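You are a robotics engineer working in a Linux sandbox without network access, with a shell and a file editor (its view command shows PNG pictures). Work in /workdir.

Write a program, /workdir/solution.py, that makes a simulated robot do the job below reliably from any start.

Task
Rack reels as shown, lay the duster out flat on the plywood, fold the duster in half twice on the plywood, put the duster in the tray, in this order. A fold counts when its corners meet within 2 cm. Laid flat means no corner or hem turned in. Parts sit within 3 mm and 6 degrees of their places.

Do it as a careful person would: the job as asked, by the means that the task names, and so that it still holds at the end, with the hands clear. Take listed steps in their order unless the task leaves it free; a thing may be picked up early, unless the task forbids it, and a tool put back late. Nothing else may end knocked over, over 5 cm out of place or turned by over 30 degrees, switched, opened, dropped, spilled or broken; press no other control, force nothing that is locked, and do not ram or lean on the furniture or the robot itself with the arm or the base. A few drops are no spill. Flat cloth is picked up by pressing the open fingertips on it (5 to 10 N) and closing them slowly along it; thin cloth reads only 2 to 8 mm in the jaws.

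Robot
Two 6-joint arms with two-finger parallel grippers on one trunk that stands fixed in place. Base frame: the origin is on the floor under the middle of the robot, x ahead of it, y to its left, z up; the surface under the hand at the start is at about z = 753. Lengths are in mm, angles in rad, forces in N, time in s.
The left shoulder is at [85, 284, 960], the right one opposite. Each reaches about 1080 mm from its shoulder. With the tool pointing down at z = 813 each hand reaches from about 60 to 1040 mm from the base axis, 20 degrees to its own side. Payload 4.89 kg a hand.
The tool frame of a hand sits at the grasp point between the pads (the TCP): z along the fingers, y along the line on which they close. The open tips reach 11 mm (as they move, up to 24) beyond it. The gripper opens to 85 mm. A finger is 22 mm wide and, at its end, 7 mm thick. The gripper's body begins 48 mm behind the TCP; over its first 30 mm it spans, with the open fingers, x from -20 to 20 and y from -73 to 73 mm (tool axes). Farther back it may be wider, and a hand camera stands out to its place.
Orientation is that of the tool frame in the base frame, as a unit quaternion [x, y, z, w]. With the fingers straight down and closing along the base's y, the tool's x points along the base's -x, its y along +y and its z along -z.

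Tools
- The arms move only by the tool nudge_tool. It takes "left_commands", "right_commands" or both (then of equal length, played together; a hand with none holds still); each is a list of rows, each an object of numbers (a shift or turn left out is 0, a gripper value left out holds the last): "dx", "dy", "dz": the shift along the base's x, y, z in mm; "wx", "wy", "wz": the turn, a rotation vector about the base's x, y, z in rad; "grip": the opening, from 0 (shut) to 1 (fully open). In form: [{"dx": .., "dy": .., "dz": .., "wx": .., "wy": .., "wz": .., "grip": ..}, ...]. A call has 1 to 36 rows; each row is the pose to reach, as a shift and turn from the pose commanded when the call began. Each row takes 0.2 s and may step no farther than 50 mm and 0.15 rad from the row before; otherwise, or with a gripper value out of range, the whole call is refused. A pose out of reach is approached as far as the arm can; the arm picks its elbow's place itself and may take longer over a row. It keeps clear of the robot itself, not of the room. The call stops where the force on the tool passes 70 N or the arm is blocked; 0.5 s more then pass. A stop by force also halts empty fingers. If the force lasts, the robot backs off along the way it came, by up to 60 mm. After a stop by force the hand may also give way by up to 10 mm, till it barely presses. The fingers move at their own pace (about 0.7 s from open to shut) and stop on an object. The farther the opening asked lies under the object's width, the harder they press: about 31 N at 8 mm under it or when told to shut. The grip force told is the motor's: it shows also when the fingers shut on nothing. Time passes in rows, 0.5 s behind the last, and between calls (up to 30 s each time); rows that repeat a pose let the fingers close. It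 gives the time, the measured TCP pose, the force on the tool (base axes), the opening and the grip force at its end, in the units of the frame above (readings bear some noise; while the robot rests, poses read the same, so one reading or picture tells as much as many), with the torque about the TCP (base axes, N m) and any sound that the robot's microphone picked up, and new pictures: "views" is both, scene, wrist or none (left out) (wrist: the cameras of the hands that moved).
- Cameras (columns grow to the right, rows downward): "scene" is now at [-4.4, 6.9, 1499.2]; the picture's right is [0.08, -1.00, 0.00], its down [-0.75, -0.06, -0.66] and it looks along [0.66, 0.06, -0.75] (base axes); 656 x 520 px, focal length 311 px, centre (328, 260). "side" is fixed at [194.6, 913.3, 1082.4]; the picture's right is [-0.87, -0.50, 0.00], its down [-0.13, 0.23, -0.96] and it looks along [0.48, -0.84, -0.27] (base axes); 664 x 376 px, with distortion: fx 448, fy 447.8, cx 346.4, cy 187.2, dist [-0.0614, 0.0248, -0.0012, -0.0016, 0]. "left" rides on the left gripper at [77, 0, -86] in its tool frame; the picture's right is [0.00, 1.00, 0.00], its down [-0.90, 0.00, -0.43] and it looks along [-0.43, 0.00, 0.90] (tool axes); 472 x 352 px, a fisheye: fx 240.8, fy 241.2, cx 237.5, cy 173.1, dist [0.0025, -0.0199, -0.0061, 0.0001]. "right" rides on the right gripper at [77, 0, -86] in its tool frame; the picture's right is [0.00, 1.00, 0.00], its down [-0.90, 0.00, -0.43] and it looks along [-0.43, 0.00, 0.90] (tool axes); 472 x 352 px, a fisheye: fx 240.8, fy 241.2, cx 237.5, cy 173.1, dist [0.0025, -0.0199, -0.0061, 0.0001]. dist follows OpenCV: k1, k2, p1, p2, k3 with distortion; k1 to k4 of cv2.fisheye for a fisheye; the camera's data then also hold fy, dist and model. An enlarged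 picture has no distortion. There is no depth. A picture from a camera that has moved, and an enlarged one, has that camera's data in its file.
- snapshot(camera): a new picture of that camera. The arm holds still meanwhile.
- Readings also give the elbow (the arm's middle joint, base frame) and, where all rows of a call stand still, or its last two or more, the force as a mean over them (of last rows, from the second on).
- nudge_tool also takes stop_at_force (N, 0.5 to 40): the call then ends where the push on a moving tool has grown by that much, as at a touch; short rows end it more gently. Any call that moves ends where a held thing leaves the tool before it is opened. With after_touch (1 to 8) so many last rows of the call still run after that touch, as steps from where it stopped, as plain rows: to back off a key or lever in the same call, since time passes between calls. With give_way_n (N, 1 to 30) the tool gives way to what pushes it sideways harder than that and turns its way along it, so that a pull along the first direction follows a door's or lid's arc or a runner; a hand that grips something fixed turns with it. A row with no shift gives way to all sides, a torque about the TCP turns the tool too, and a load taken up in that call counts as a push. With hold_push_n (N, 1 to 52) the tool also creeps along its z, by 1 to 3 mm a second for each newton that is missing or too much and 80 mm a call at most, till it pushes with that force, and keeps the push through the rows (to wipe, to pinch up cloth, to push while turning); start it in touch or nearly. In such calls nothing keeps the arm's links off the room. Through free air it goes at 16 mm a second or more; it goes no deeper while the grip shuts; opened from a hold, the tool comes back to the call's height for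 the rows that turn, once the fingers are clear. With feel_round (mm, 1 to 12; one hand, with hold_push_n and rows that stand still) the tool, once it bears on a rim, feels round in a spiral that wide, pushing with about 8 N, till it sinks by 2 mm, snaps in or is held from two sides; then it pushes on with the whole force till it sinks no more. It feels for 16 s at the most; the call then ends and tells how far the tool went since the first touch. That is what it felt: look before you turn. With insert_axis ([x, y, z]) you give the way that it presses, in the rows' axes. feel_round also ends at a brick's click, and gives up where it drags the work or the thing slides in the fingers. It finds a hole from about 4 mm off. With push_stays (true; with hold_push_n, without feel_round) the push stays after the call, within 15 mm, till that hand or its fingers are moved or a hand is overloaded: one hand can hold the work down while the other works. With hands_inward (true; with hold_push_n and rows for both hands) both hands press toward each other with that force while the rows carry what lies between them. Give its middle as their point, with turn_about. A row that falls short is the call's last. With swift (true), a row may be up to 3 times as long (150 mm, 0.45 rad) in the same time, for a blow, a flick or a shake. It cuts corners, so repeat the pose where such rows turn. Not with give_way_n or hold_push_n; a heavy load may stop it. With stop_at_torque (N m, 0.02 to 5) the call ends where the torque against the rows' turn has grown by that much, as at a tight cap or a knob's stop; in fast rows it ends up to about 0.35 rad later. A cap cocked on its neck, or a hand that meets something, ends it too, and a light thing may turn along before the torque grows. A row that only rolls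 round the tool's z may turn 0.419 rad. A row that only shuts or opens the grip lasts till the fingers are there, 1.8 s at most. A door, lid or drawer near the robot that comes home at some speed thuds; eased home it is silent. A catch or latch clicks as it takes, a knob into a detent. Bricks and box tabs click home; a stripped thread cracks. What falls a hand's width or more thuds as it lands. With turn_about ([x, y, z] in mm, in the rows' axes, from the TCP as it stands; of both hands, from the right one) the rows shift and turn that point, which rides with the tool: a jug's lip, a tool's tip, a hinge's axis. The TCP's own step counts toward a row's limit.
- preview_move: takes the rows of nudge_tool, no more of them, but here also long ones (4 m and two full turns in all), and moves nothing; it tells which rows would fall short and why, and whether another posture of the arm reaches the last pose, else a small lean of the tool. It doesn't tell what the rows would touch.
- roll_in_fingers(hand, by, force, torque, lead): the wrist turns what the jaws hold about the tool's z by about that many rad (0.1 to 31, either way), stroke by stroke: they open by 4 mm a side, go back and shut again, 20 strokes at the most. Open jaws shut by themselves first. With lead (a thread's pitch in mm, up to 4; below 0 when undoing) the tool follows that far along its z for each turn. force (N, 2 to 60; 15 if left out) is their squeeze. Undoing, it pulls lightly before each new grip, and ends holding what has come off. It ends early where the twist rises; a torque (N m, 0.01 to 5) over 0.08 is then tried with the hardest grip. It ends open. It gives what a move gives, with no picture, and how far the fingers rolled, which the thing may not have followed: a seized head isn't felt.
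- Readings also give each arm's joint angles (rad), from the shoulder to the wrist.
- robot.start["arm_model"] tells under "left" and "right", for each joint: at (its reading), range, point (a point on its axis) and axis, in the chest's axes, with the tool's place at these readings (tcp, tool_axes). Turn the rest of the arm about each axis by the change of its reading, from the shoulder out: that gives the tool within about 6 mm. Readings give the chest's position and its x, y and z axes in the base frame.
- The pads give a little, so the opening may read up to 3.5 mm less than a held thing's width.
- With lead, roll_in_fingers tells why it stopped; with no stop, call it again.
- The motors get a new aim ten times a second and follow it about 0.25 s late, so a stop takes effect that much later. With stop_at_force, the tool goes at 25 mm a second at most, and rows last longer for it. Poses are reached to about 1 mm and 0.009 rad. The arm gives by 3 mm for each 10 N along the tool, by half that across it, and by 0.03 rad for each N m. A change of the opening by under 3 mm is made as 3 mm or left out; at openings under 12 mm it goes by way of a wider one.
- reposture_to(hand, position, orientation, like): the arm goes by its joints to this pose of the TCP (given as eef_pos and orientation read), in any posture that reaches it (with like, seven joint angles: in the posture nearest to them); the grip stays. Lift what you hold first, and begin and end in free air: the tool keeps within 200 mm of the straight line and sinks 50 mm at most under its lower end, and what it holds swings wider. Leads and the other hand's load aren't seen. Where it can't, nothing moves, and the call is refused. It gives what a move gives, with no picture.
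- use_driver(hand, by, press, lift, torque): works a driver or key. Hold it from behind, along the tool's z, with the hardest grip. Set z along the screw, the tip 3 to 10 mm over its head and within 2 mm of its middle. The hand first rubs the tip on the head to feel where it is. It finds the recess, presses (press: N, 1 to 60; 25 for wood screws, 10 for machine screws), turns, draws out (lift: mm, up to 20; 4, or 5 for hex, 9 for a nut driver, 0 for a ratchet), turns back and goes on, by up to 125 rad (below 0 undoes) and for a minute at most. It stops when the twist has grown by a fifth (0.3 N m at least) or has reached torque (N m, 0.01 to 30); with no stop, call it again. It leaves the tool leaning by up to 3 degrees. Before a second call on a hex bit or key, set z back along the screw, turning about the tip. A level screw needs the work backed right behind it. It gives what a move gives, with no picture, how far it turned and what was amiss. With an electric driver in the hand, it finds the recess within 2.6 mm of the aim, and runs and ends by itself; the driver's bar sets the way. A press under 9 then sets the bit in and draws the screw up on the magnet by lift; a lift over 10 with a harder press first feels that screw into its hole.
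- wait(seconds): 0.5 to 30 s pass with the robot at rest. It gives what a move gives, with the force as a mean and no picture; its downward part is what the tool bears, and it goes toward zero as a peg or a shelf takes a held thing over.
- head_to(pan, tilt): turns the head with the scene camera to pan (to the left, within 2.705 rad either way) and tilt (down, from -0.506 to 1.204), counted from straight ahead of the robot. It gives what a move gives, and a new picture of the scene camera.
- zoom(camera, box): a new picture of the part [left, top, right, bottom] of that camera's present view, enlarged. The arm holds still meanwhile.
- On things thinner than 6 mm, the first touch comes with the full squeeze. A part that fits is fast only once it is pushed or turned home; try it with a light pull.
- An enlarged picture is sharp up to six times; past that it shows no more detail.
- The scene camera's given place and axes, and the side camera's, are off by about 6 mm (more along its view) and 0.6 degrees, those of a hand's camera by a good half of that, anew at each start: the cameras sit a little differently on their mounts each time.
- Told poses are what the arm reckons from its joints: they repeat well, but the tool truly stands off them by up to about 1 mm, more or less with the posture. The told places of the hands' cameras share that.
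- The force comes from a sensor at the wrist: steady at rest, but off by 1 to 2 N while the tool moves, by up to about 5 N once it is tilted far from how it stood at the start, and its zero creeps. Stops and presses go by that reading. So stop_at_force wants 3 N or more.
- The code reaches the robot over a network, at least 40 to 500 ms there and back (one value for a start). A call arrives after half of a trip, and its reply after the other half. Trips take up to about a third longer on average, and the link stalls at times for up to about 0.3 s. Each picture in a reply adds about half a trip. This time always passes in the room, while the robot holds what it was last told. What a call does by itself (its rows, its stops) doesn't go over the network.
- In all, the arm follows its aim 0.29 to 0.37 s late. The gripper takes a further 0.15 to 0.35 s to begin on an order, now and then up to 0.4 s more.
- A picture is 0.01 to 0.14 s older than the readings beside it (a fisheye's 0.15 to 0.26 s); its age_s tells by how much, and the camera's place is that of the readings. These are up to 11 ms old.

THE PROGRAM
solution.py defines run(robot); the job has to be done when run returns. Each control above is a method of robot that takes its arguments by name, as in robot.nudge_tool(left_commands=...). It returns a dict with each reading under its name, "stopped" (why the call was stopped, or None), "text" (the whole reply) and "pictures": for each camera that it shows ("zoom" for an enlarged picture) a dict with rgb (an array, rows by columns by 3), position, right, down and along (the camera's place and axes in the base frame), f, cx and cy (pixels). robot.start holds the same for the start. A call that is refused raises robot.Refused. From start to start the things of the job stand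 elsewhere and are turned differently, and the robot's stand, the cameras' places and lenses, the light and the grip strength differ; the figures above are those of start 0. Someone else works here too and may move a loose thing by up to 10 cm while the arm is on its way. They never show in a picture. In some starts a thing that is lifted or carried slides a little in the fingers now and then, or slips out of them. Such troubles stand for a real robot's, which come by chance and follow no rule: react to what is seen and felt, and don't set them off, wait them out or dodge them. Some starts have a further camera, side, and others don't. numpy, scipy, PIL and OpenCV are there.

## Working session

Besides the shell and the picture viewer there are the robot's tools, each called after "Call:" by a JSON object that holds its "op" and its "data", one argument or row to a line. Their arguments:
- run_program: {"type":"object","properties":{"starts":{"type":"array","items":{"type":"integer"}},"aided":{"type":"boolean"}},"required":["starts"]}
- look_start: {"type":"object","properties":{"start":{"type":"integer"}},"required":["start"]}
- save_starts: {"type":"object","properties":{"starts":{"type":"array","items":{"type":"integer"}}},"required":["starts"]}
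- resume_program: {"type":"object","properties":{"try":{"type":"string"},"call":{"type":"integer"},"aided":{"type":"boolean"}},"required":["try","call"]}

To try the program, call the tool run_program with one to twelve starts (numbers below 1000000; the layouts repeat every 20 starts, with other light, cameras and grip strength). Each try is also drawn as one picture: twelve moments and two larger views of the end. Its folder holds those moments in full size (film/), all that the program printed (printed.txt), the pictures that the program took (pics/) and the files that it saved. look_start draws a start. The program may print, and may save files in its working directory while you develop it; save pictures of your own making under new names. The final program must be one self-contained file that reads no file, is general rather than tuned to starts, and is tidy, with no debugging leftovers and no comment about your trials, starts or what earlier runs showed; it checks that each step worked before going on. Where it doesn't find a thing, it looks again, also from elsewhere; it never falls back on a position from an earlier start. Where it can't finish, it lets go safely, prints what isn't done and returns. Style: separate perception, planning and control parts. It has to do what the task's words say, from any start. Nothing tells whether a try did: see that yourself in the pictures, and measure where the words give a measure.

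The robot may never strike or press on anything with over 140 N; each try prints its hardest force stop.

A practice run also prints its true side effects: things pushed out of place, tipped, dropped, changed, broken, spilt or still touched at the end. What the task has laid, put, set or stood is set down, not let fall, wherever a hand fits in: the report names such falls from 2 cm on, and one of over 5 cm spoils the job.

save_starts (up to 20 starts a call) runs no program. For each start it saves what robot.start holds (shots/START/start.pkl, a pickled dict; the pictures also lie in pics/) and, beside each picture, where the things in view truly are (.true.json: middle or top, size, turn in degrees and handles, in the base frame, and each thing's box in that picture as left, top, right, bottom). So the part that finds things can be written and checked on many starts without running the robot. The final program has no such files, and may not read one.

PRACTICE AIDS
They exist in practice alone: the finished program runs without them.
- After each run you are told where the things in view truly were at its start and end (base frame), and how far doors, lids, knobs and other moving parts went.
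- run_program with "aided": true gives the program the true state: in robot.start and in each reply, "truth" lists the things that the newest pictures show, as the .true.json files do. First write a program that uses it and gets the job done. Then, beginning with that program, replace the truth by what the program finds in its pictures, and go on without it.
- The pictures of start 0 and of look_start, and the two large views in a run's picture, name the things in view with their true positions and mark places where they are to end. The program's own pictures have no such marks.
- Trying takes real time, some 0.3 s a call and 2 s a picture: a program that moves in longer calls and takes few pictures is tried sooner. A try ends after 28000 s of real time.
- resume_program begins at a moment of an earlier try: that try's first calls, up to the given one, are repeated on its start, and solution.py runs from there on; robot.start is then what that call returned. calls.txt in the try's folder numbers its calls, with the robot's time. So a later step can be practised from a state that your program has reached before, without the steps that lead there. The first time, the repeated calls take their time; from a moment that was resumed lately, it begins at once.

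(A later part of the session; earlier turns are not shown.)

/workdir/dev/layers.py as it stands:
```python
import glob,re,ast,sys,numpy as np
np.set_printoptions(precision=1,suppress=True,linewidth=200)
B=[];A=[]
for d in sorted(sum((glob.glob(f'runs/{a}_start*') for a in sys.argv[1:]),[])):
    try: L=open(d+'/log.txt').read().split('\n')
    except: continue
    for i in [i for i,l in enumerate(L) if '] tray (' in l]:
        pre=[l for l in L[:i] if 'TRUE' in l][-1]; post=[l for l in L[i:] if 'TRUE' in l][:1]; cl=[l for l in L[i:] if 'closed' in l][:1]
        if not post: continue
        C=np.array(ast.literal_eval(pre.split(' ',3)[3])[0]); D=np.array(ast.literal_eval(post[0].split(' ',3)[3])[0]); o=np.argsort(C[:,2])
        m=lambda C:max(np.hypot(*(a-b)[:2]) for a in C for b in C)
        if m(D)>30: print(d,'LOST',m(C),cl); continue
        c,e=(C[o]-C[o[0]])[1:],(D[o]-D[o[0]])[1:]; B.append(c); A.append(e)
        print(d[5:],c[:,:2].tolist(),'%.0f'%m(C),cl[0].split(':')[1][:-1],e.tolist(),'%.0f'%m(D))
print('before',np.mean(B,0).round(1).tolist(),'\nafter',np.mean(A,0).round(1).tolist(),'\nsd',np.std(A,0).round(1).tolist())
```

Call:
{"op": "run_program", "data": {
  "starts": [60,61,62,63,64,65,66,67,68,69],
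  "aided": true
}}

```text
start 60: the program ran to its end; ended at 387 s after 171 calls; force stops 0; side effects: none; picture: runs/045_start60/film.png
truly, at the start (base frame, mm): reel rack middle [814.0, 391.0, 795.0], turned 85.0 degrees; large red reel middle [680.0, 369.0, 762.0], turned -77.0 degrees; large green reel middle [678.0, 286.0, 762.0], turned -169.0 degrees; large blue reel middle [671.0, 478.0, 762.0], turned -104.0 degrees; medium red reel middle [599.0, 299.0, 762.0], turned -101.0 degrees; medium green reel middle [498.0, 451.0, 762.0], turned -20.0 degrees; medium blue reel middle [556.0, 372.0, 762.0], turned 31.0 degrees; small red reel middle [507.0, 515.0, 762.0], turned 79.0 degrees; small green reel middle [595.0, 459.0, 762.0], turned 118.0 degrees; small blue reel middle [480.0, 328.0, 762.0], turned -114.0 degrees; duster middle [712.0, 76.0, 771.0], its own corners [[668.0, 107.0, 756.0], [689.0, 0.0, 756.0], [818.0, -20.0, 758.0], [689.0, 205.0, 757.0]], 36% lying open; plywood top [655.0, 40.0, 753.0], turned -90.0 degrees; tray top [578.0, -302.0, 754.0], turned -90.0 degrees; tray middle [578.0, -302.0, 765.0], turned -90.0 degrees
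truly, at the end (base frame, mm): reel rack middle [814.0, 391.0, 795.0], turned 85.0 degrees; large red reel middle [808.0, 316.0, 771.0], turned -95.0 degrees; large green reel middle [814.0, 391.0, 771.0], turned 175.0 degrees; large blue reel middle [820.0, 467.0, 771.0], turned -95.0 degrees; medium red reel middle [808.0, 316.0, 795.0], turned -95.0 degrees; medium green reel middle [815.0, 391.0, 795.0], turned -95.0 degrees; medium blue reel middle [820.0, 467.0, 795.0], turned -5.0 degrees; small red reel middle [808.0, 316.0, 819.0], turned 85.0 degrees; small green reel middle [815.0, 391.0, 819.0], turned 85.0 degrees; small blue reel middle [820.0, 467.0, 819.0], turned -95.0 degrees; duster middle [567.0, -302.0, 765.0], its own corners [[489.0, -367.0, 776.0], [488.0, -376.0, 758.0], [490.0, -380.0, 765.0], [493.0, -383.0, 773.0]], 26% lying open; plywood top [655.0, 40.0, 753.0], turned -90.0 degrees; tray top [578.0, -302.0, 754.0], turned -90.0 degrees; tray middle [578.0, -302.0, 765.0], turned -90.0 degrees; plug middle [716.0, -445.0, 768.0], turned 67.0 degrees; relay middle [736.0, -564.0, 767.0], turned 0.0 degrees
The reels are racked, and the duster lies folded in the tray.

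start 61: the program ran to its end; ended at 403 s after 178 calls; force stops 0; side effects: none; picture: runs/045_start61/film.png
truly, at the start (base frame, mm): reel rack middle [816.0, 403.0, 795.0], turned -89.0 degrees; large red reel middle [711.0, 414.0, 762.0], turned -96.0 degrees; large green reel middle [688.0, 304.0, 762.0], turned -95.0 degrees; large blue reel middle [710.0, 508.0, 762.0], turned 17.0 degrees; medium red reel middle [590.0, 290.0, 762.0], turned 56.0 degrees; medium green reel middle [637.0, 400.0, 762.0], turned -84.0 degrees; medium blue reel middle [518.0, 312.0, 762.0], turned -92.0 degrees; small red reel middle [567.0, 420.0, 762.0], turned -157.0 degrees; small green reel middle [568.0, 528.0, 762.0], turned 112.0 degrees; small blue reel middle [462.0, 388.0, 762.0], turned -178.0 degrees; duster middle [661.0, -16.0, 770.0], its own corners [[626.0, 27.0, 756.0], [612.0, -80.0, 756.0], [713.0, -141.0, 757.0], [686.0, 120.0, 757.0]], 37% lying open; plywood top [655.0, 40.0, 753.0], turned -90.0 degrees; tray top [567.0, -339.0, 754.0], turned -87.0 degrees; tray middle [567.0, -339.0, 765.0], turned -87.0 degrees
truly, at the end (base frame, mm): reel rack middle [816.0, 404.0, 795.0], turned -89.0 degrees; large red reel middle [815.0, 480.0, 771.0], turned -89.0 degrees; large green reel middle [817.0, 404.0, 771.0], turned -89.0 degrees; large blue reel middle [818.0, 328.0, 771.0], turned 1.0 degrees; medium red reel middle [815.0, 480.0, 795.0], turned 91.0 degrees; medium green reel middle [817.0, 404.0, 795.0], turned -89.0 degrees; medium blue reel middle [818.0, 328.0, 795.0], turned -90.0 degrees; small red reel middle [815.0, 480.0, 819.0], turned -179.0 degrees; small green reel middle [817.0, 404.0, 819.0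], turned 91.0 degrees; small blue reel middle [818.0, 328.0, 819.0], turned -179.0 degrees; duster middle [565.0, -341.0, 766.0], its own corners [[492.0, -415.0, 775.0], [499.0, -420.0, 757.0], [501.0, -431.0, 761.0], [497.0, -426.0, 767.0]], 27% lying open; plywood top [655.0, 40.0, 753.0], turned -90.0 degrees; tray top [567.0, -339.0, 754.0], turned -87.0 degrees; tray middle [567.0, -339.0, 765.0], turned -87.0 degrees; plug middle [716.0, -445.0, 768.0], turned 67.0 degrees; relay middle [736.0, -564.0, 767.0], turned 0.0 degrees
The reels are racked, and the duster lies folded in the tray.

start 62: the program ran to its end; ended at 419 s after 184 calls; force stops 0; side effects: none; picture: runs/045_start62/film.png
truly, at the start (base frame, mm): reel rack middle [839.0, 442.0, 795.0], turned -86.0 degrees; large red reel middle [729.0, 441.0, 762.0], turned -90.0 degrees; large green reel middle [710.0, 355.0, 762.0], turned -88.0 degrees; large blue reel middle [729.0, 540.0, 762.0], turned -77.0 degrees; medium red reel middle [555.0, 321.0, 764.0], turned 141.0 degrees; medium green reel middle [610.0, 566.0, 762.0], turned -7.0 degrees; medium blue reel middle [619.0, 463.0, 762.0], turned -75.0 degrees; small red reel middle [537.0, 562.0, 762.0], turned -83.0 degrees; small green reel middle [538.0, 485.0, 762.0], turned 32.0 degrees; small blue reel middle [530.0, 390.0, 762.0], turned -67.0 degrees; duster middle [719.0, 55.0, 771.0], its own corners [[683.0, 93.0, 756.0], [662.0, -6.0, 756.0], [779.0, -77.0, 757.0], [744.0, 188.0, 757.0]], 37% lying open; plywood top [705.0, 90.0, 753.0], turned -90.0 degrees; tray top [628.0, -252.0, 754.0], turned -90.0 degrees; tray middle [628.0, -252.0, 765.0], turned -90.0 degrees
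truly, at the end (base frame, mm): reel rack middle [839.0, 442.0, 795.0], turned -86.0 degrees; large red reel middle [835.0, 518.0, 771.0], turned -87.0 degrees; large green reel middle [839.0, 442.0, 771.0], turned -86.0 degrees; large blue reel middle [844.0, 366.0, 771.0], turned -87.0 degrees; medium red reel middle [835.0, 519.0, 795.0], turned -177.0 degrees; medium green reel middle [840.0, 442.0, 795.0], turned 3.0 degrees; medium blue reel middle [844.0, 366.0, 795.0], turned -86.0 degrees; small red reel middle [835.0, 519.0, 819.0], turned -87.0 degrees; small green reel middle [840.0, 442.0, 819.0], turned 93.0 degrees; small blue reel middle [844.0, 367.0, 819.0], turned -87.0 degrees; duster middle [624.0, -250.0, 766.0], its own corners [[546.0, -317.0, 776.0], [544.0, -319.0, 758.0], [549.0, -330.0, 763.0], [549.0, -330.0, 769.0]], 26% lying open; plywood top [705.0, 90.0, 753.0], turned -90.0 degrees; tray top [628.0, -252.0, 754.0], turned -90.0 degrees; tray middle [628.0, -252.0, 765.0], turned -90.0 degrees
The reels are racked, and the duster lies folded in the tray.

start 63: the program ran to its end; ended at 354 s after 178 calls; force stops 0; side effects: none; picture: runs/045_start63/film.png
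truly, at the start (base frame, mm): reel rack middle [793.0, 405.0, 795.0], turned -85.0 degrees; large red reel middle [680.0, 416.0, 762.0], turned -90.0 degrees; large green reel middle [680.0, 336.0, 762.0], turned -110.0 degrees; large blue reel middle [694.0, 507.0, 762.0], turned -13.0 degrees; medium red reel middle [494.0, 350.0, 762.0], turned -160.0 degrees; medium green reel middle [560.0, 564.0, 762.0], turned 139.0 degrees; medium blue reel middle [588.0, 357.0, 762.0], turned 129.0 degrees; small red reel middle [476.0, 526.0, 762.0], turned -122.0 degrees; small green reel middle [506.0, 456.0, 762.0], turned -148.0 degrees; small blue reel middle [569.0, 488.0, 762.0], turned -174.0 degrees; duster middle [689.0, 13.0, 770.0], its own corners [[655.0, 57.0, 756.0], [635.0, -48.0, 756.0], [732.0, -119.0, 757.0], [728.0, 149.0, 757.0]], 37% lying open; plywood top [655.0, 40.0, 753.0], turned -90.0 degrees; tray top [569.0, -343.0, 754.0], turned -88.0 degrees; tray middle [569.0, -343.0, 765.0], turned -88.0 degrees
truly, at the end (base frame, mm): reel rack middle [793.0, 405.0, 795.0], turned -85.0 degrees; large red reel middle [786.0, 482.0, 771.0], turned -84.0 degrees; large green reel middle [793.0, 406.0, 771.0], turned -85.0 degrees; large blue reel middle [800.0, 330.0, 771.0], turned 5.0 degrees; medium red reel middle [787.0, 482.0, 795.0], turned -175.0 degrees; medium green reel middle [794.0, 406.0, 795.0], turned -175.0 degrees; medium blue reel middle [800.0, 330.0, 795.0], turned 95.0 degrees; small red reel middle [786.0, 482.0, 819.0], turned -85.0 degrees; small green reel middle [794.0, 406.0, 819.0], turned -175.0 degrees; small blue reel middle [800.0, 331.0, 819.0], turned -175.0 degrees; duster middle [562.0, -344.0, 766.0],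 its own corners [[491.0, -417.0, 778.0], [490.0, -422.0, 757.0], [494.0, -430.0, 764.0], [493.0, -430.0, 773.0]], 26% lying open; plywood top [655.0, 40.0, 753.0], turned -90.0 degrees; tray top [569.0, -343.0, 754.0], turned -88.0 degrees; tray middle [569.0, -343.0, 765.0], turned -88.0 degrees; plug middle [716.0, -445.0, 768.0], turned 67.0 degrees; relay middle [736.0, -564.0, 767.0], turned 0.0 degrees
The reels are racked, and the duster lies folded in the tray.

start 64: the program ran to its end; ended at 367 s after 169 calls; force stops 0; side effects: none; picture: runs/045_start64/film.png
truly, at the start (base frame, mm): reel rack middle [755.0, 445.0, 795.0], turned -90.0 degrees; large red reel middle [606.0, 436.0, 762.0], turned 66.0 degrees; large green reel middle [855.0, 474.0, 762.0], turned -68.0 degrees; large blue reel middle [650.0, 568.0, 762.0], turned -104.0 degrees; medium red reel middle [604.0, 357.0, 762.0], turned -105.0 degrees; medium green reel middle [569.0, 532.0, 762.0], turned -92.0 degrees; medium blue reel middle [501.0, 456.0, 762.0], turned -111.0 degrees; small red reel middle [576.0, 594.0, 762.0], turned -161.0 degrees; small green reel middle [491.0, 350.0, 762.0], turned -130.0 degrees; small blue reel middle [513.0, 576.0, 762.0], turned 89.0 degrees; duster middle [703.0, 48.0, 771.0], its own corners [[658.0, 71.0, 756.0], [674.0, -30.0, 756.0], [806.0, -53.0, 756.0], [679.0, 180.0, 757.0]], 37% lying open; plywood top [655.0, 90.0, 753.0], turned -90.0 degrees; tray top [566.0, -268.0, 754.0], turned -90.0 degrees; tray middle [566.0, -268.0, 765.0], turned -90.0 degrees
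truly, at the end (base frame, mm): reel rack middle [755.0, 445.0, 795.0], turned -90.0 degrees; large red reel middle [754.0, 521.0, 771.0], turned -1.0 degrees; large green reel middle [755.0, 445.0, 771.0], turned -89.0 degrees; large blue reel middle [755.0, 368.0, 771.0], turned -90.0 degrees; medium red reel middle [755.0, 520.0, 795.0], turned -90.0 degrees; medium green reel middle [756.0, 446.0, 795.0], turned 0.0 degrees; medium blue reel middle [756.0, 369.0, 795.0], turned -90.0 degrees; small red reel middle [755.0, 520.0, 819.0], turned 180.0 degrees; small green reel middle [756.0, 445.0, 819.0], turned -91.0 degrees; small blue reel middle [756.0, 368.0, 819.0], turned 90.0 degrees; duster middle [566.0, -270.0, 765.0], its own corners [[492.0, -339.0, 777.0], [492.0, -343.0, 757.0], [497.0, -356.0, 762.0], [491.0, -352.0, 772.0]], 26% lying open; plywood top [655.0, 90.0, 753.0], turned -90.0 degrees; tray top [566.0, -268.0, 754.0], turned -90.0 degrees; tray middle [566.0, -268.0, 765.0], turned -90.0 degrees; plug middle [716.0, -395.0, 768.0], turned 67.0 degrees; relay middle [736.0, -514.0, 767.0], turned 0.0 degrees
The reels are racked, and the duster lies folded in the tray.

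start 65: the program ran to its end; ended at 368 s after 177 calls; force stops 0; side effects: none; picture: runs/045_start65/film.png
truly, at the start (base frame, mm): reel rack middle [753.0, 402.0, 795.0], turned -94.0 degrees; large red reel middle [641.0, 426.0, 762.0], turned -72.0 degrees; large green reel middle [620.0, 327.0, 762.0], turned -79.0 degrees; large blue reel middle [634.0, 522.0, 762.0], turned 55.0 degrees; medium red reel middle [510.0, 314.0, 762.0], turned -3.0 degrees; medium green reel middle [451.0, 465.0, 762.0], turned -84.0 degrees; medium blue reel middle [433.0, 535.0, 762.0], turned 21.0 degrees; small red reel middle [530.0, 420.0, 762.0], turned -31.0 degrees; small green reel middle [530.0, 482.0, 762.0], turned 163.0 degrees; small blue reel middle [440.0, 363.0, 762.0], turned -61.0 degrees; duster middle [650.0, 16.0, 770.0], its own corners [[617.0, 61.0, 756.0], [594.0, -44.0, 756.0], [702.0, -116.0, 757.0], [686.0, 147.0, 758.0]], 38% lying open; plywood top [605.0, 40.0, 753.0], turned -90.0 degrees; tray top [522.0, -309.0, 754.0], turned -87.0 degrees; tray middle [522.0, -309.0, 765.0], turned -87.0 degrees; shard middle [758.0, -326.0, 757.0], turned 147.0 degrees; shard middle [733.0, -366.0, 754.0], turned 168.0 degrees
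truly, at the end (base frame, mm): reel rack middle [753.0, 402.0, 795.0], turned -94.0 degrees; large red reel middle [758.0, 478.0, 771.0], turned -96.0 degrees; large green reel middle [753.0, 402.0, 771.0], turned -94.0 degrees; large blue reel middle [747.0, 326.0, 771.0], turned 86.0 degrees; medium red reel middle [759.0, 478.0, 795.0], turned -5.0 degrees; medium green reel middle [753.0, 403.0, 795.0], turned -95.0 degrees; medium blue reel middle [747.0, 326.0, 795.0], turned 85.0 degrees; small red reel middle [759.0, 478.0, 819.0], turned -5.0 degrees; small green reel middle [754.0, 402.0, 819.0], turned 175.0 degrees; small blue reel middle [747.0, 326.0, 819.0], turned -95.0 degrees; duster middle [514.0, -305.0, 766.0], its own corners [[442.0, -379.0, 776.0], [440.0, -380.0, 758.0], [447.0, -393.0, 762.0], [445.0, -389.0, 768.0]], 26% lying open; plywood top [605.0, 40.0, 753.0], turned -90.0 degrees; tray top [522.0, -309.0, 754.0], turned -87.0 degrees; tray middle [522.0, -309.0, 765.0], turned -87.0 degrees; plug middle [666.0, -445.0, 768.0], turned 67.0 degrees; wire coil middle [728.0, -448.0, 800.0], turned -83.0 degrees
The reels are racked, and the duster lies folded in the tray.

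start 66: the program ran to its end; ended at 479 s after 219 calls; force stops 0; side effects: none; picture: runs/045_start66/film.png
truly, at the start (base frame, mm): reel rack middle [810.0, 194.0, 797.0], turned -98.0 degrees; large red reel middle [445.0, 281.0, 762.0], turned -31.0 degrees; large green reel middle [642.0, 168.0, 762.0], turned -92.0 degrees; large blue reel middle [598.0, 355.0, 762.0], turned 10.0 degrees; medium red reel middle [545.0, 127.0, 762.0], turned -144.0 degrees; medium green reel middle [692.0, 265.0, 762.0], turned 172.0 degrees; medium blue reel middle [545.0, 236.0, 762.0], turned -143.0 degrees; small red reel middle [490.0, 390.0, 762.0], turned 52.0 degrees; small green reel middle [724.0, 378.0, 762.0], turned -28.0 degrees; small blue reel middle [460.0, 171.0, 762.0], turned -57.0 degrees; duster middle [751.0, -142.0, 771.0], its own corners [[703.0, -99.0, 756.0], [703.0, -211.0, 756.0], [808.0, -257.0, 758.0], [763.0, -2.0, 762.0]], 36% lying open; plywood top [655.0, -110.0, 753.0], turned -90.0 degrees; tray top [578.0, -452.0, 754.0], turned -90.0 degrees; tray middle [578.0, -452.0, 765.0], turned -90.0 degrees; leaflet middle [986.0, 159.0, 883.0], turned -89.0 degrees; shard middle [808.0, -476.0, 757.0], turned 147.0 degrees
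truly, at the end (base frame, mm): reel rack middle [810.0, 194.0, 797.0], turned -99.0 degrees; large red reel middle [822.0, 269.0, 771.0], turned -9.0 degrees; large green reel middle [810.0, 193.0, 773.0], turned -98.0 degrees; large blue reel middle [799.0, 118.0, 774.0], turned -8.0 degrees; medium red reel middle [822.0, 269.0, 795.0], turned 173.0 degrees; medium green reel middle [811.0, 194.0, 797.0], turned 171.0 degrees; medium blue reel middle [798.0, 119.0, 798.0], turned 171.0 degrees; small red reel middle [822.0, 269.0, 819.0], turned 81.0 degrees; small green reel middle [811.0, 194.0, 821.0], turned -9.0 degrees; small blue reel middle [799.0, 118.0, 822.0], turned -99.0 degrees; duster middle [568.0, -452.0, 765.0], its own corners [[494.0, -522.0, 776.0], [490.0, -524.0, 757.0], [493.0, -534.0, 762.0], [494.0, -534.0, 768.0]], 27% lying open; plywood top [655.0, -110.0, 753.0], turned -90.0 degrees; tray top [578.0, -452.0, 754.0], turned -90.0 degrees; tray middle [578.0, -452.0, 765.0], turned -90.0 degrees; plug middle [716.0, -595.0, 768.0], turned 67.0 degrees; wire coil middle [778.0, -598.0, 800.0], turned -83.0 degrees
The reels are racked, and the duster lies folded in the tray.

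start 67: the program ran to its end; ended at 409 s after 169 calls; force stops 0; side effects: none; picture: runs/045_start67/film.png
truly, at the start (base frame, mm): reel rack middle [743.0, 297.0, 795.0], turned 88.0 degrees; large red reel middle [625.0, 305.0, 762.0], turned -119.0 degrees; large green reel middle [584.0, 200.0, 762.0], turned -57.0 degrees; large blue reel middle [636.0, 417.0, 762.0], turned -7.0 degrees; medium red reel middle [472.0, 404.0, 762.0], turned -54.0 degrees; medium green reel middle [543.0, 439.0, 762.0], turned -96.0 degrees; medium blue reel middle [841.0, 285.0, 762.0], turned 47.0 degrees; small red reel middle [550.0, 315.0, 762.0], turned -114.0 degrees; small green reel middle [485.0, 244.0, 762.0], turned 23.0 degrees; small blue reel middle [494.0, 167.0, 763.0], turned -39.0 degrees; duster middle [711.0, -9.0, 771.0], its own corners [[673.0, 35.0, 756.0], [668.0, -77.0, 759.0], [769.0, -127.0, 757.0], [720.0, 129.0, 757.0]], 36% lying open; plywood top [655.0, -60.0, 753.0], turned -90.0 degrees; tray top [563.0, -404.0, 754.0], turned -88.0 degrees; leaflet middle [997.0, 193.0, 883.0], turned -90.0 degrees; tray middle [563.0, -404.0, 765.0], turned -88.0 degrees
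truly, at the end (base frame, mm): reel rack middle [743.0, 297.0, 795.0], turned 88.0 degrees; large red reel middle [741.0, 222.0, 771.0], turned -92.0 degrees; large green reel middle [744.0, 297.0, 771.0], turned -92.0 degrees; large blue reel middle [746.0, 373.0, 771.0], turned -2.0 degrees; medium red reel middle [741.0, 221.0, 795.0], turned -93.0 degrees; medium green reel middle [744.0, 298.0, 795.0], turned -93.0 degrees; medium blue reel middle [747.0, 373.0, 795.0], turned 88.0 degrees; small red reel middle [741.0, 221.0, 819.0], turned -92.0 degrees; small green reel middle [744.0, 297.0, 819.0], turned -2.0 degrees; small blue reel middle [747.0, 373.0, 819.0], turned -2.0 degrees; duster middle [557.0, -401.0, 766.0], its own corners [[486.0, -476.0, 776.0], [486.0, -476.0, 757.0], [490.0, -487.0, 763.0], [486.0, -486.0, 771.0]], 26% lying open; plywood top [655.0, -60.0, 753.0], turned -90.0 degrees; tray top [563.0, -404.0, 754.0], turned -88.0 degrees; tray middle [563.0, -404.0, 765.0], turned -88.0 degrees; plug middle [716.0, -545.0, 768.0], turned 67.0 degrees; wire coil middle [778.0, -548.0, 800.0], turned -83.0 degrees
The reels are racked, and the duster lies folded in the tray.

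start 68: the program ran to its end; ended at 454 s after 180 calls; force stops 0; side effects: none; picture: runs/045_start68/film.png
truly, at the start (base frame, mm): reel rack middle [699.0, 345.0, 795.0], turned 69.0 degrees; large red reel middle [485.0, 346.0, 762.0], turned 70.0 degrees; large green reel middle [544.0, 249.0, 762.0], turned -93.0 degrees; large blue reel middle [568.0, 444.0, 762.0], turned -81.0 degrees; medium red reel middle [472.0, 254.0, 762.0], turned -87.0 degrees; medium green reel middle [472.0, 451.0, 762.0], turned -14.0 degrees; medium blue reel middle [360.0, 450.0, 762.0], turned -10.0 degrees; small red reel middle [375.0, 268.0, 762.0], turned -126.0 degrees; small green reel middle [412.0, 345.0, 762.0], turned -106.0 degrees; small blue reel middle [353.0, 378.0, 762.0], turned -166.0 degrees; duster middle [558.0, -7.0, 771.0], its own corners [[507.0, 24.0, 756.0], [526.0, -88.0, 761.0], [656.0, -113.0, 757.0], [571.0, 138.0, 757.0]], 38% lying open; plywood top [555.0, -10.0, 753.0], turned -90.0 degrees; tray top [471.0, -384.0, 754.0], turned -89.0 degrees; shard middle [708.0, -376.0, 757.0], turned 147.0 degrees; tray middle [471.0, -384.0, 765.0], turned -89.0 degrees; shard middle [683.0, -416.0, 754.0], turned 168.0 degrees
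truly, at the end (base frame, mm): reel rack middle [699.0, 345.0, 795.0], turned 69.0 degrees; large red reel middle [672.0, 274.0, 771.0], turned 69.0 degrees; large green reel middle [699.0, 345.0, 771.0], turned -112.0 degrees; large blue reel middle [726.0, 415.0, 771.0], turned -111.0 degrees; medium red reel middle [672.0, 274.0, 795.0], turned -111.0 degrees; medium green reel middle [700.0, 344.0, 795.0], turned -21.0 degrees; medium blue reel middle [726.0, 415.0, 795.0], turned -21.0 degrees; small red reel middle [672.0, 274.0, 819.0], turned -111.0 degrees; small green reel middle [699.0, 344.0, 819.0], turned -111.0 degrees; small blue reel middle [726.0, 415.0, 819.0], turned 159.0 degrees; duster middle [464.0, -382.0, 765.0], its own corners [[394.0, -456.0, 776.0], [389.0, -457.0, 758.0], [396.0, -470.0, 762.0], [395.0, -467.0, 768.0]], 27% lying open; plywood top [555.0, -10.0, 753.0], turned -90.0 degrees; tray top [471.0, -384.0, 754.0], turned -89.0 degrees; tray middle [471.0, -384.0, 765.0], turned -89.0 degrees; plug middle [616.0, -495.0, 768.0], turned 67.0 degrees; wire coil middle [678.0, -498.0, 800.0], turned -83.0 degrees
The reels are racked, and the duster lies folded in the tray.

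start 69: the program ran to its end; ended at 358 s after 179 calls; force stops 0; side effects: none; picture: runs/045_start69/film.png
truly, at the start (base frame, mm): reel rack middle [771.0, 270.0, 795.0], turned 99.0 degrees; large red reel middle [666.0, 289.0, 762.0], turned -89.0 degrees; large green reel middle [630.0, 215.0, 762.0], turned -85.0 degrees; large blue reel middle [665.0, 391.0, 762.0], turned -104.0 degrees; medium red reel middle [551.0, 210.0, 762.0], turned -167.0 degrees; medium green reel middle [576.0, 380.0, 762.0], turned -90.0 degrees; medium blue reel middle [474.0, 438.0, 762.0], turned -160.0 degrees; small red reel middle [543.0, 441.0, 762.0], turned 73.0 degrees; small green reel middle [598.0, 285.0, 762.0], turned -49.0 degrees; small blue reel middle [485.0, 229.0, 762.0], turned -67.0 degrees; duster middle [637.0, -82.0, 771.0], its own corners [[573.0, -51.0, 756.0], [613.0, -161.0, 756.0], [718.0, -189.0, 756.0], [599.0, 39.0, 756.0]], 34% lying open; plywood top [655.0, -60.0, 753.0], turned -90.0 degrees; tray top [578.0, -402.0, 754.0], turned -90.0 degrees; tray middle [578.0, -402.0, 765.0], turned -90.0 degrees
truly, at the end (base frame, mm): reel rack middle [771.0, 270.0, 795.0], turned 99.0 degrees; large red reel middle [784.0, 195.0, 771.0], turned -81.0 degrees; large green reel middle [771.0, 271.0, 771.0], turned -81.0 degrees; large blue reel middle [760.0, 346.0, 771.0], turned -82.0 degrees; medium red reel middle [784.0, 195.0, 795.0], turned -172.0 degrees; medium green reel middle [771.0, 271.0, 795.0], turned -81.0 degrees; medium blue reel middle [760.0, 346.0, 795.0], turned -172.0 degrees; small red reel middle [784.0, 196.0, 819.0], turned 98.0 degrees; small green reel middle [771.0, 271.0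, 819.0], turned -82.0 degrees; small blue reel middle [761.0, 346.0, 819.0], turned -81.0 degrees; duster middle [583.0, -404.0, 766.0], its own corners [[506.0, -470.0, 774.0], [513.0, -480.0, 757.0], [513.0, -489.0, 763.0], [507.0, -483.0, 767.0]], 27% lying open; plywood top [655.0, -60.0, 753.0], turned -90.0 degrees; tray top [578.0, -402.0, 754.0], turned -90.0 degrees; tray middle [578.0, -402.0, 765.0], turned -90.0 degrees; plug middle [716.0, -545.0, 768.0], turned 67.0 degrees; wire coil middle [778.0, -548.0, 800.0], turned -83.0 degrees
The reels are racked, and the duster lies folded in the tray.
```

```bash
cd /workdir; python3 dev/layers.py 045; grep -hE "TROUBLE|aside" runs/045_start*/log.txt | cut -c1-150; for d in runs/045_start*; do echo $d; grep -E "TRUE" $d/log.txt | cut -c1-200; done
```

```text
045_start60 [[0, 2], [-1, -5], [-4, 9]] 14  7.5 [[2, -4, 7], [5, -7, 15], [1, 9, 18]] 16
045_start61 [[3, -3], [-5, -1], [-5, 11]] 16  7.6 [[2, -11, 4], [-2, -6, 10], [-7, 5, 18]] 18
045_start62 [[4, -4], [-1, -6], [-1, 6]] 12  8.1 [[5, -11, 5], [5, -11, 11], [2, 2, 18]] 13
045_start63 [[2, -3], [-3, -4], [-3, 7]] 11  8.4 [[4, -8, 7], [3, -8, 16], [1, 5, 21]] 13
045_start64 [[5, -6], [-5, -2], [-2, 8]] 16  7.6 [[5, -13, 5], [-1, -9, 15], [0, 4, 20]] 18
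045_start65 [[5, -5], [-3, -2], [-1, 7]] 13  8.0 [[7, -13, 4], [5, -9, 10], [2, 1, 18]] 15
045_start66 [[2, -5], [-5, -8], [-3, 3]] 11  7.6 [[3, -10, 5], [4, -10, 11], [4, 2, 19]] 12
045_start67 [[6, -7], [-5, -7], [-2, 2]] 12  8.1 [[4, -11, 6], [0, -10, 14], [0, 0, 19]] 12
045_start68 [[6, -7], [-2, -6], [1, 3]] 11  8.3 [[7, -13, 4], [6, -10, 10], [5, 1, 18]] 15
045_start69 [[1, -4], [-9, -1], [-7, 12]] 18  8.0 [[0, -9, 6], [-6, -3, 10], [-7, 10, 17]] 20
before [[3.4, -4.2, 5.2], [-3.9, -4.2, 10.4], [-2.7, 6.8, 16.1]] 
after [[3.9, -10.3, 5.3], [1.9, -8.3, 12.2], [0.1, 3.9, 18.6]] 
sd [[2.1, 2.6, 1.1], [3.8, 2.3, 2.4], [3.9, 3.2, 1.1]]
[166.5] TROUBLE the jaws did not close on the medium red reel
[170.3] TROUBLE a move was cut short: stopped in row 12 (left hand): the held thing left the tool; the commanded pose is now the measured one
[186.8] TROUBLE the jaws did not close on the small green reel
[82.9] TROUBLE the fingers met something above the large red reel
[61.0] TROUBLE a move was cut short: stopped in row 13 (left hand): the held thing left the tool; the commanded pose is now the measured one
[101.1] aside [ 0.4 -0.1  0.4] 52.0 [598.3 313.1] 0.0
[210.5] TROUBLE the jaws did not close on the small blue reel
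[83.7] TROUBLE the jaws did not close on the large red reel
runs/045_start60
[263.2] TRUE 0 ([[668, 107, 756], [689, 0, 756], [818, -20, 758], [689, 205, 757]], 807.0, 0.36)
[298.1] TRUE 0 ([[493, 170, 762], [495, -147, 758], [806, -142, 766], [805, 171, 757]], 766.0, 1.0)
[321.4] TRUE 1 ([[483, 170, 759], [487, -146, 758], [489, -144, 766], [483, 165, 764]], 771.0, 0.51)
[342.5] TRUE 2 ([[484, -133, 774], [488, -142, 756], [488, -140, 762], [487, -147, 769]], 785.0, 0.27)
[383.6] TRUE 3 ([[489, -367, 776], [488, -376, 758], [490, -380, 765], [493, -383, 773]], 781.0, 0.26)
runs/045_start61
[280.5] TRUE 0 ([[626, 27, 756], [612, -80, 756], [713, -141, 757], [686, 120, 757]], 806.0, 0.37)
[316.8] TRUE 0 ([[491, 169, 762], [494, -148, 758], [809, -137, 756], [802, 175, 757]], 763.0, 0.99)
[341.9] TRUE 1 ([[486, 169, 760], [487, -146, 758], [491, -149, 768], [484, 163, 768]], 771.0, 0.51)
[363.0] TRUE 2 ([[483, -133, 772], [488, -144, 757], [491, -147, 762], [483, -145, 766]], 786.0, 0.27)
[400.1] TRUE 3 ([[492, -415, 775], [499, -420, 757], [501, -431, 761], [497, -426, 767]], 783.0, 0.27)
runs/045_start62
[288.5] TRUE 0 ([[683, 93, 756], [662, -6, 756], [779, -77, 757], [744, 188, 757]], 806.0, 0.37)
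[325.3] TRUE 0 ([[511, 223, 762], [510, -94, 759], [825, -91, 756], [823, 223, 757]], 762.0, 0.99)
[351.6] TRUE 1 ([[507, 224, 760], [503, -92, 758], [508, -96, 767], [505, 217, 765]], 770.0, 0.52)
[377.5] TRUE 2 ([[502, -83, 773], [503, -89, 757], [507, -93, 762], [502, -95, 768]], 785.0, 0.26)
[416.0] TRUE 3 ([[546, -317, 776], [544, -319, 758], [549, -330, 763], [549, -330, 769]], 781.0, 0.26)
runs/045_start63
[248.2] TRUE 0 ([[655, 57, 756], [635, -48, 756], [732, -119, 757], [728, 149, 757]], 805.0, 0.37)
[279.3] TRUE 0 ([[492, 178, 756], [489, -140, 759], [803, -144, 757], [806, 169, 757]], 761.0, 1.0)
[300.4] TRUE 1 ([[486, 177, 756], [479, -139, 758], [483, -142, 768], [484, 169, 764]], 770.0, 0.52)
[318.8] TRUE 2 ([[477, -129, 775], [480, -136, 757], [482, -139, 762], [477, -140, 770]], 785.0, 0.27)
[351.6] TRUE 3 ([[491, -417, 778], [490, -422, 757], [494, -430, 764], [493, -430, 773]], 781.0, 0.26)
runs/045_start64
[250.0] TRUE 0 ([[658, 71, 756], [674, -30, 756], [806, -53, 756], [679, 180, 757]], 805.0, 0.37)
[285.1] TRUE 0 ([[491, 218, 762], [493, -99, 759], [806, -91, 756], [803, 223, 756]], 762.0, 0.99)
[310.1] TRUE 1 ([[488, 219, 760], [483, -97, 758], [490, -102, 767], [483, 210, 763]], 771.0, 0.53)
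[329.4] TRUE 2 ([[482, -87, 774], [484, -95, 757], [489, -101, 762], [479, -97, 769]], 785.0, 0.27)
[364.4] TRUE 3 ([[492, -339, 777], [492, -343, 757], [497, -356, 762], [491, -352, 772]], 782.0, 0.26)
runs/045_start65
[255.8] TRUE 0 ([[617, 61, 756], [594, -44, 756], [702, -116, 757], [686, 147, 758]], 806.0, 0.38)
[287.4] TRUE 0 ([[482, 175, 761], [480, -142, 759], [792, -141, 756], [794, 174, 757]], 762.0, 0.99)
[310.6] TRUE 1 ([[476, 176, 760], [470, -140, 758], [477, -146, 768], [472, 166, 766]], 771.0, 0.52)
[329.7] TRUE 2 ([[470, -132, 772], [471, -139, 758], [476, -144, 762], [468, -141, 766]], 785.0, 0.27)
[365.2] TRUE 3 ([[442, -379, 776], [440, -380, 758], [447, -393, 762], [445, -389, 768]], 783.0, 0.26)
runs/045_start66
[365.8] TRUE 0 ([[703, -99, 756], [703, -211, 756], [808, -257, 758], [763, -2, 762]], 814.0, 0.36)
[398.2] TRUE 0 ([[495, 36, 760], [489, -280, 759], [804, -275, 756], [803, 39, 758]], 761.0, 0.99)
[421.4] TRUE 1 ([[490, 37, 758], [481, -278, 758], [484, -282, 765], [486, 29, 767]], 772.0, 0.51)
[442.1] TRUE 2 ([[479, -270, 773], [482, -273, 756], [484, -278, 762], [477, -281, 767]], 787.0, 0.27)
[476.6] TRUE 3 ([[494, -522, 776], [490, -524, 757], [493, -534, 762], [494, -534, 768]], 781.0, 0.27)
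runs/045_start67
[276.4] TRUE 0 ([[673, 35, 756], [668, -77, 759], [769, -127, 757], [720, 129, 757]], 812.0, 0.36)
[313.0] TRUE 0 ([[497, 130, 760], [489, -188, 758], [804, -191, 756], [806, 123, 757]], 761.0, 0.99)
[339.5] TRUE 1 ([[491, 129, 759], [480, -187, 758], [487, -194, 769], [486, 119, 766]], 770.0, 0.52)
[366.3] TRUE 2 ([[479, -182, 772], [481, -184, 757], [487, -191, 762], [476, -191, 766]], 785.0, 0.27)
[405.8] TRUE 3 ([[486, -476, 776], [486, -476, 757], [490, -487, 763], [486, -486, 771]], 782.0, 0.26)
runs/045_start68
[313.4] TRUE 0 ([[507, 24, 756], [526, -88, 761], [656, -113, 757], [571, 138, 757]], 810.0, 0.38)
[351.0] TRUE 0 ([[428, 146, 761], [430, -173, 759], [745, -166, 756], [743, 148, 756]], 762.0, 1.0)
[378.2] TRUE 1 ([[424, 148, 760], [420, -169, 759], [427, -176, 766], [419, 137, 768]], 770.0, 0.52)
[405.3] TRUE 2 ([[421, -162, 773], [420, -165, 757], [426, -172, 762], [418, -171, 766]], 785.0, 0.27)
[450.9] TRUE 3 ([[394, -456, 776], [389, -457, 758], [396, -470, 762], [395, -467, 768]], 782.0, 0.27)
runs/045_start69
[246.0] TRUE 0 ([[573, -51, 756], [613, -161, 756], [718, -189, 756], [599, 39, 756]], 811.0, 0.34)
[276.3] TRUE 0 ([[493, 112, 762], [492, -205, 758], [807, -200, 756], [805, 114, 756]], 762.0, 0.99)
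[299.4] TRUE 1 ([[489, 112, 759], [484, -204, 758], [487, -207, 767], [484, 108, 767]], 770.0, 0.52)
[320.7] TRUE 2 ([[478, -187, 771], [485, -199, 756], [486, -203, 762], [476, -200, 765]], 783.0, 0.27)
[355.8] TRUE 3 ([[506, -470, 774], [513, -480, 757], [513, -489, 763], [507, -483, 767]], 782.0, 0.27)
```

```bash
cd /workdir && cat dev/fold2.py; python3 dev/fold2.py 044 045
```

```text
import glob,re,ast,sys,numpy as np
np.set_printoptions(precision=1,suppress=True,linewidth=200)
for d in sorted(sum((glob.glob(f'runs/{a}_start*') for a in sys.argv[1:]),[])):
    try: L=open(d+'/log.txt').read().split('\n')
    except: continue
    idx=[i for i,l in enumerate(L) if 'look 2 ' in l and l.endswith('True')]
    if not idx: continue
    i=idx[-1]; l=L[i]; K=np.array(ast.literal_eval(l[l.index('[['):l.index(']]')+2]))
    T=lambda l:np.array(ast.literal_eval(l.split(' ',3)[3])[0])
    C=T([l for l in L[:i] if 'TRUE' in l][-1]); D=T([l for l in L[i:] if 'TRUE' in l][0]); cl=[l for l in L[i:] if 'closed' in l][0]
    o=np.argsort(C[:,1]); r=o[:2][np.argsort(C[o[:2],2])]; le=o[2:][np.argsort(C[o[2:],2])]
    b,s,top,third=r[0],r[1],le[0],le[1]
    f=lambda v:'%3d,%3d'%tuple(v[:2])
    print(d[5:].replace('_start','_').ljust(7),'K-true L',f(K[0]-C[top,:2]),'R',f(K[1]-C[b,:2]),'far w',K[3,1]-K[2,1],'| flap L',f(C[third]-C[top]),'z',C[third,2],'R',f(C[s]-C[b]),'|',cl.split('{')[1][1:2],cl.split(':')[1][:-1],'| 2nd',f(D[s]-D[b]),'3rd',f(D[third]-D[b]),'top',f(D[top]-D[b]),'bmove',f(D[b]-C[b]),'x',C[b,0])
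044_42  K-true L   3, -3 R   2,  3 far w 317 | flap L  -3, -9 z 764 R   6, -4 | l  6.8 | 2nd   5, -4 3rd   1,-15 top   0, -6 bmove  -1,  5 x 501
044_43  K-true L  -2, -5 R   9, -8 far w 317 | flap L  -5,-13 z 761 R   6, -7 | l  6.8 | 2nd   5, -7 3rd   3, -8 top   6,  0 bmove   0,  2 x 477
044_45  K-true L  -1, -3 R   5, -4 far w 318 | flap L  -3, -5 z 768 R   3, -5 | l  7.6 | 2nd   3, -5 3rd   1,-10 top   2,  3 bmove   0,  4 x 472
044_46  K-true L  -2, -4 R   9, -5 far w 318 | flap L  -7,-13 z 763 R   5, -8 | r  6.7 | 2nd   4, -8 3rd   0, -8 top   3,  1 bmove   1,  3 x 482
044_47  K-true L   1, -4 R   4,  3 far w 317 | flap L  -3, -8 z 763 R   5, -4 | r  7.6 | 2nd   4, -5 3rd  -1, -8 top   1,  3 bmove   1,  5 x 480
044_48  K-true L   1, -3 R   6, -2 far w 317 | flap L  -4,-10 z 766 R   5, -5 | r  7.2 | 2nd   3, -4 3rd  -1, -7 top   0,  4 bmove   0,  3 x 420
044_52  K-true L   0, -4 R   1, -1 far w 316 | flap L  -2, -3 z 766 R   2, -2 | r  8.9 | 2nd   1, -1 3rd   0, -7 top   0,  8 bmove   1,  3 x 422
044_55  K-true L   1, -3 R   5, -2 far w 316 | flap L  -1, -7 z 765 R   4, -4 | r  8.8 | 2nd   3, -3 3rd   1, -4 top   1,  8 bmove   0,  2 x 503
044_56  K-true L   1, -5 R   8, -4 far w 317 | flap L  -4,-10 z 765 R   5, -4 | r  7.7 | 2nd   4, -5 3rd   0,-11 top   1, -2 bmove   0,  4 x 472
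044_57  K-true L  -2, -6 R   1, -1 far w 316 | flap L  -3, -8 z 761 R   1, -1 | r  7.2 | 2nd   1, -2 3rd  -1, -7 top  -1,  6 bmove   0,  2 x 502
045_60  K-true L   1, -4 R   0,  3 far w 317 | flap L   0, -5 z 764 R   2,  2 | l  8.4 | 2nd   0,  2 3rd  -1, -5 top  -4,  9 bmove   1,  4 x 487
045_61  K-true L   2,  0 R   6,  0 far w 317 | flap L  -2, -6 z 768 R   4, -3 | l  8.7 | 2nd   3, -3 3rd  -5, -1 top  -5, 11 bmove   1,  2 x 487
045_62  K-true L   1, -3 R   7, -2 far w 316 | flap L  -2, -7 z 765 R   5, -4 | l  8.1 | 2nd   4, -4 3rd  -1, -6 top  -1,  6 bmove   0,  3 x 503
045_63  K-true L   2, -6 R   5, -4 far w 317 | flap L  -2, -8 z 764 R   4, -3 | l  8.4 | 2nd   2, -3 3rd  -3, -4 top  -3,  7 bmove   1,  3 x 479
045_64  K-true L  -1, -3 R   9, -4 far w 320 | flap L  -5, -9 z 763 R   7, -5 | l  7.1 | 2nd   5, -6 3rd  -5, -2 top  -2,  8 bmove   1,  2 x 483
045_65  K-true L   0, -4 R   3,  3 far w 318 | flap L  -4,-10 z 766 R   7, -6 | l  6.5 | 2nd   5, -5 3rd  -3, -2 top  -1,  7 bmove   1,  1 x 470
045_66  K-true L   1, -3 R   7, -3 far w 317 | flap L  -4, -8 z 767 R   3, -4 | r  7.1 | 2nd   2, -5 3rd  -5, -8 top  -3,  3 bmove   1,  5 x 481
045_67  K-true L  -1, -4 R   9, -6 far w 319 | flap L  -5,-10 z 766 R   7, -7 | r  7.6 | 2nd   6, -7 3rd  -5, -7 top  -2,  2 bmove   1,  3 x 480
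045_68  K-true L   0, -3 R   9, -5 far w 318 | flap L  -5,-11 z 768 R   7, -7 | r  7.3 | 2nd   6, -7 3rd  -2, -6 top   1,  3 bmove   0,  4 x 420
045_69  K-true L  -2, -2 R   3, -1 far w 315 | flap L  -5, -4 z 767 R   3, -3 | r  8.0 | 2nd   1, -4 3rd  -9, -1 top  -7, 12 bmove   1,  5 x 484
```

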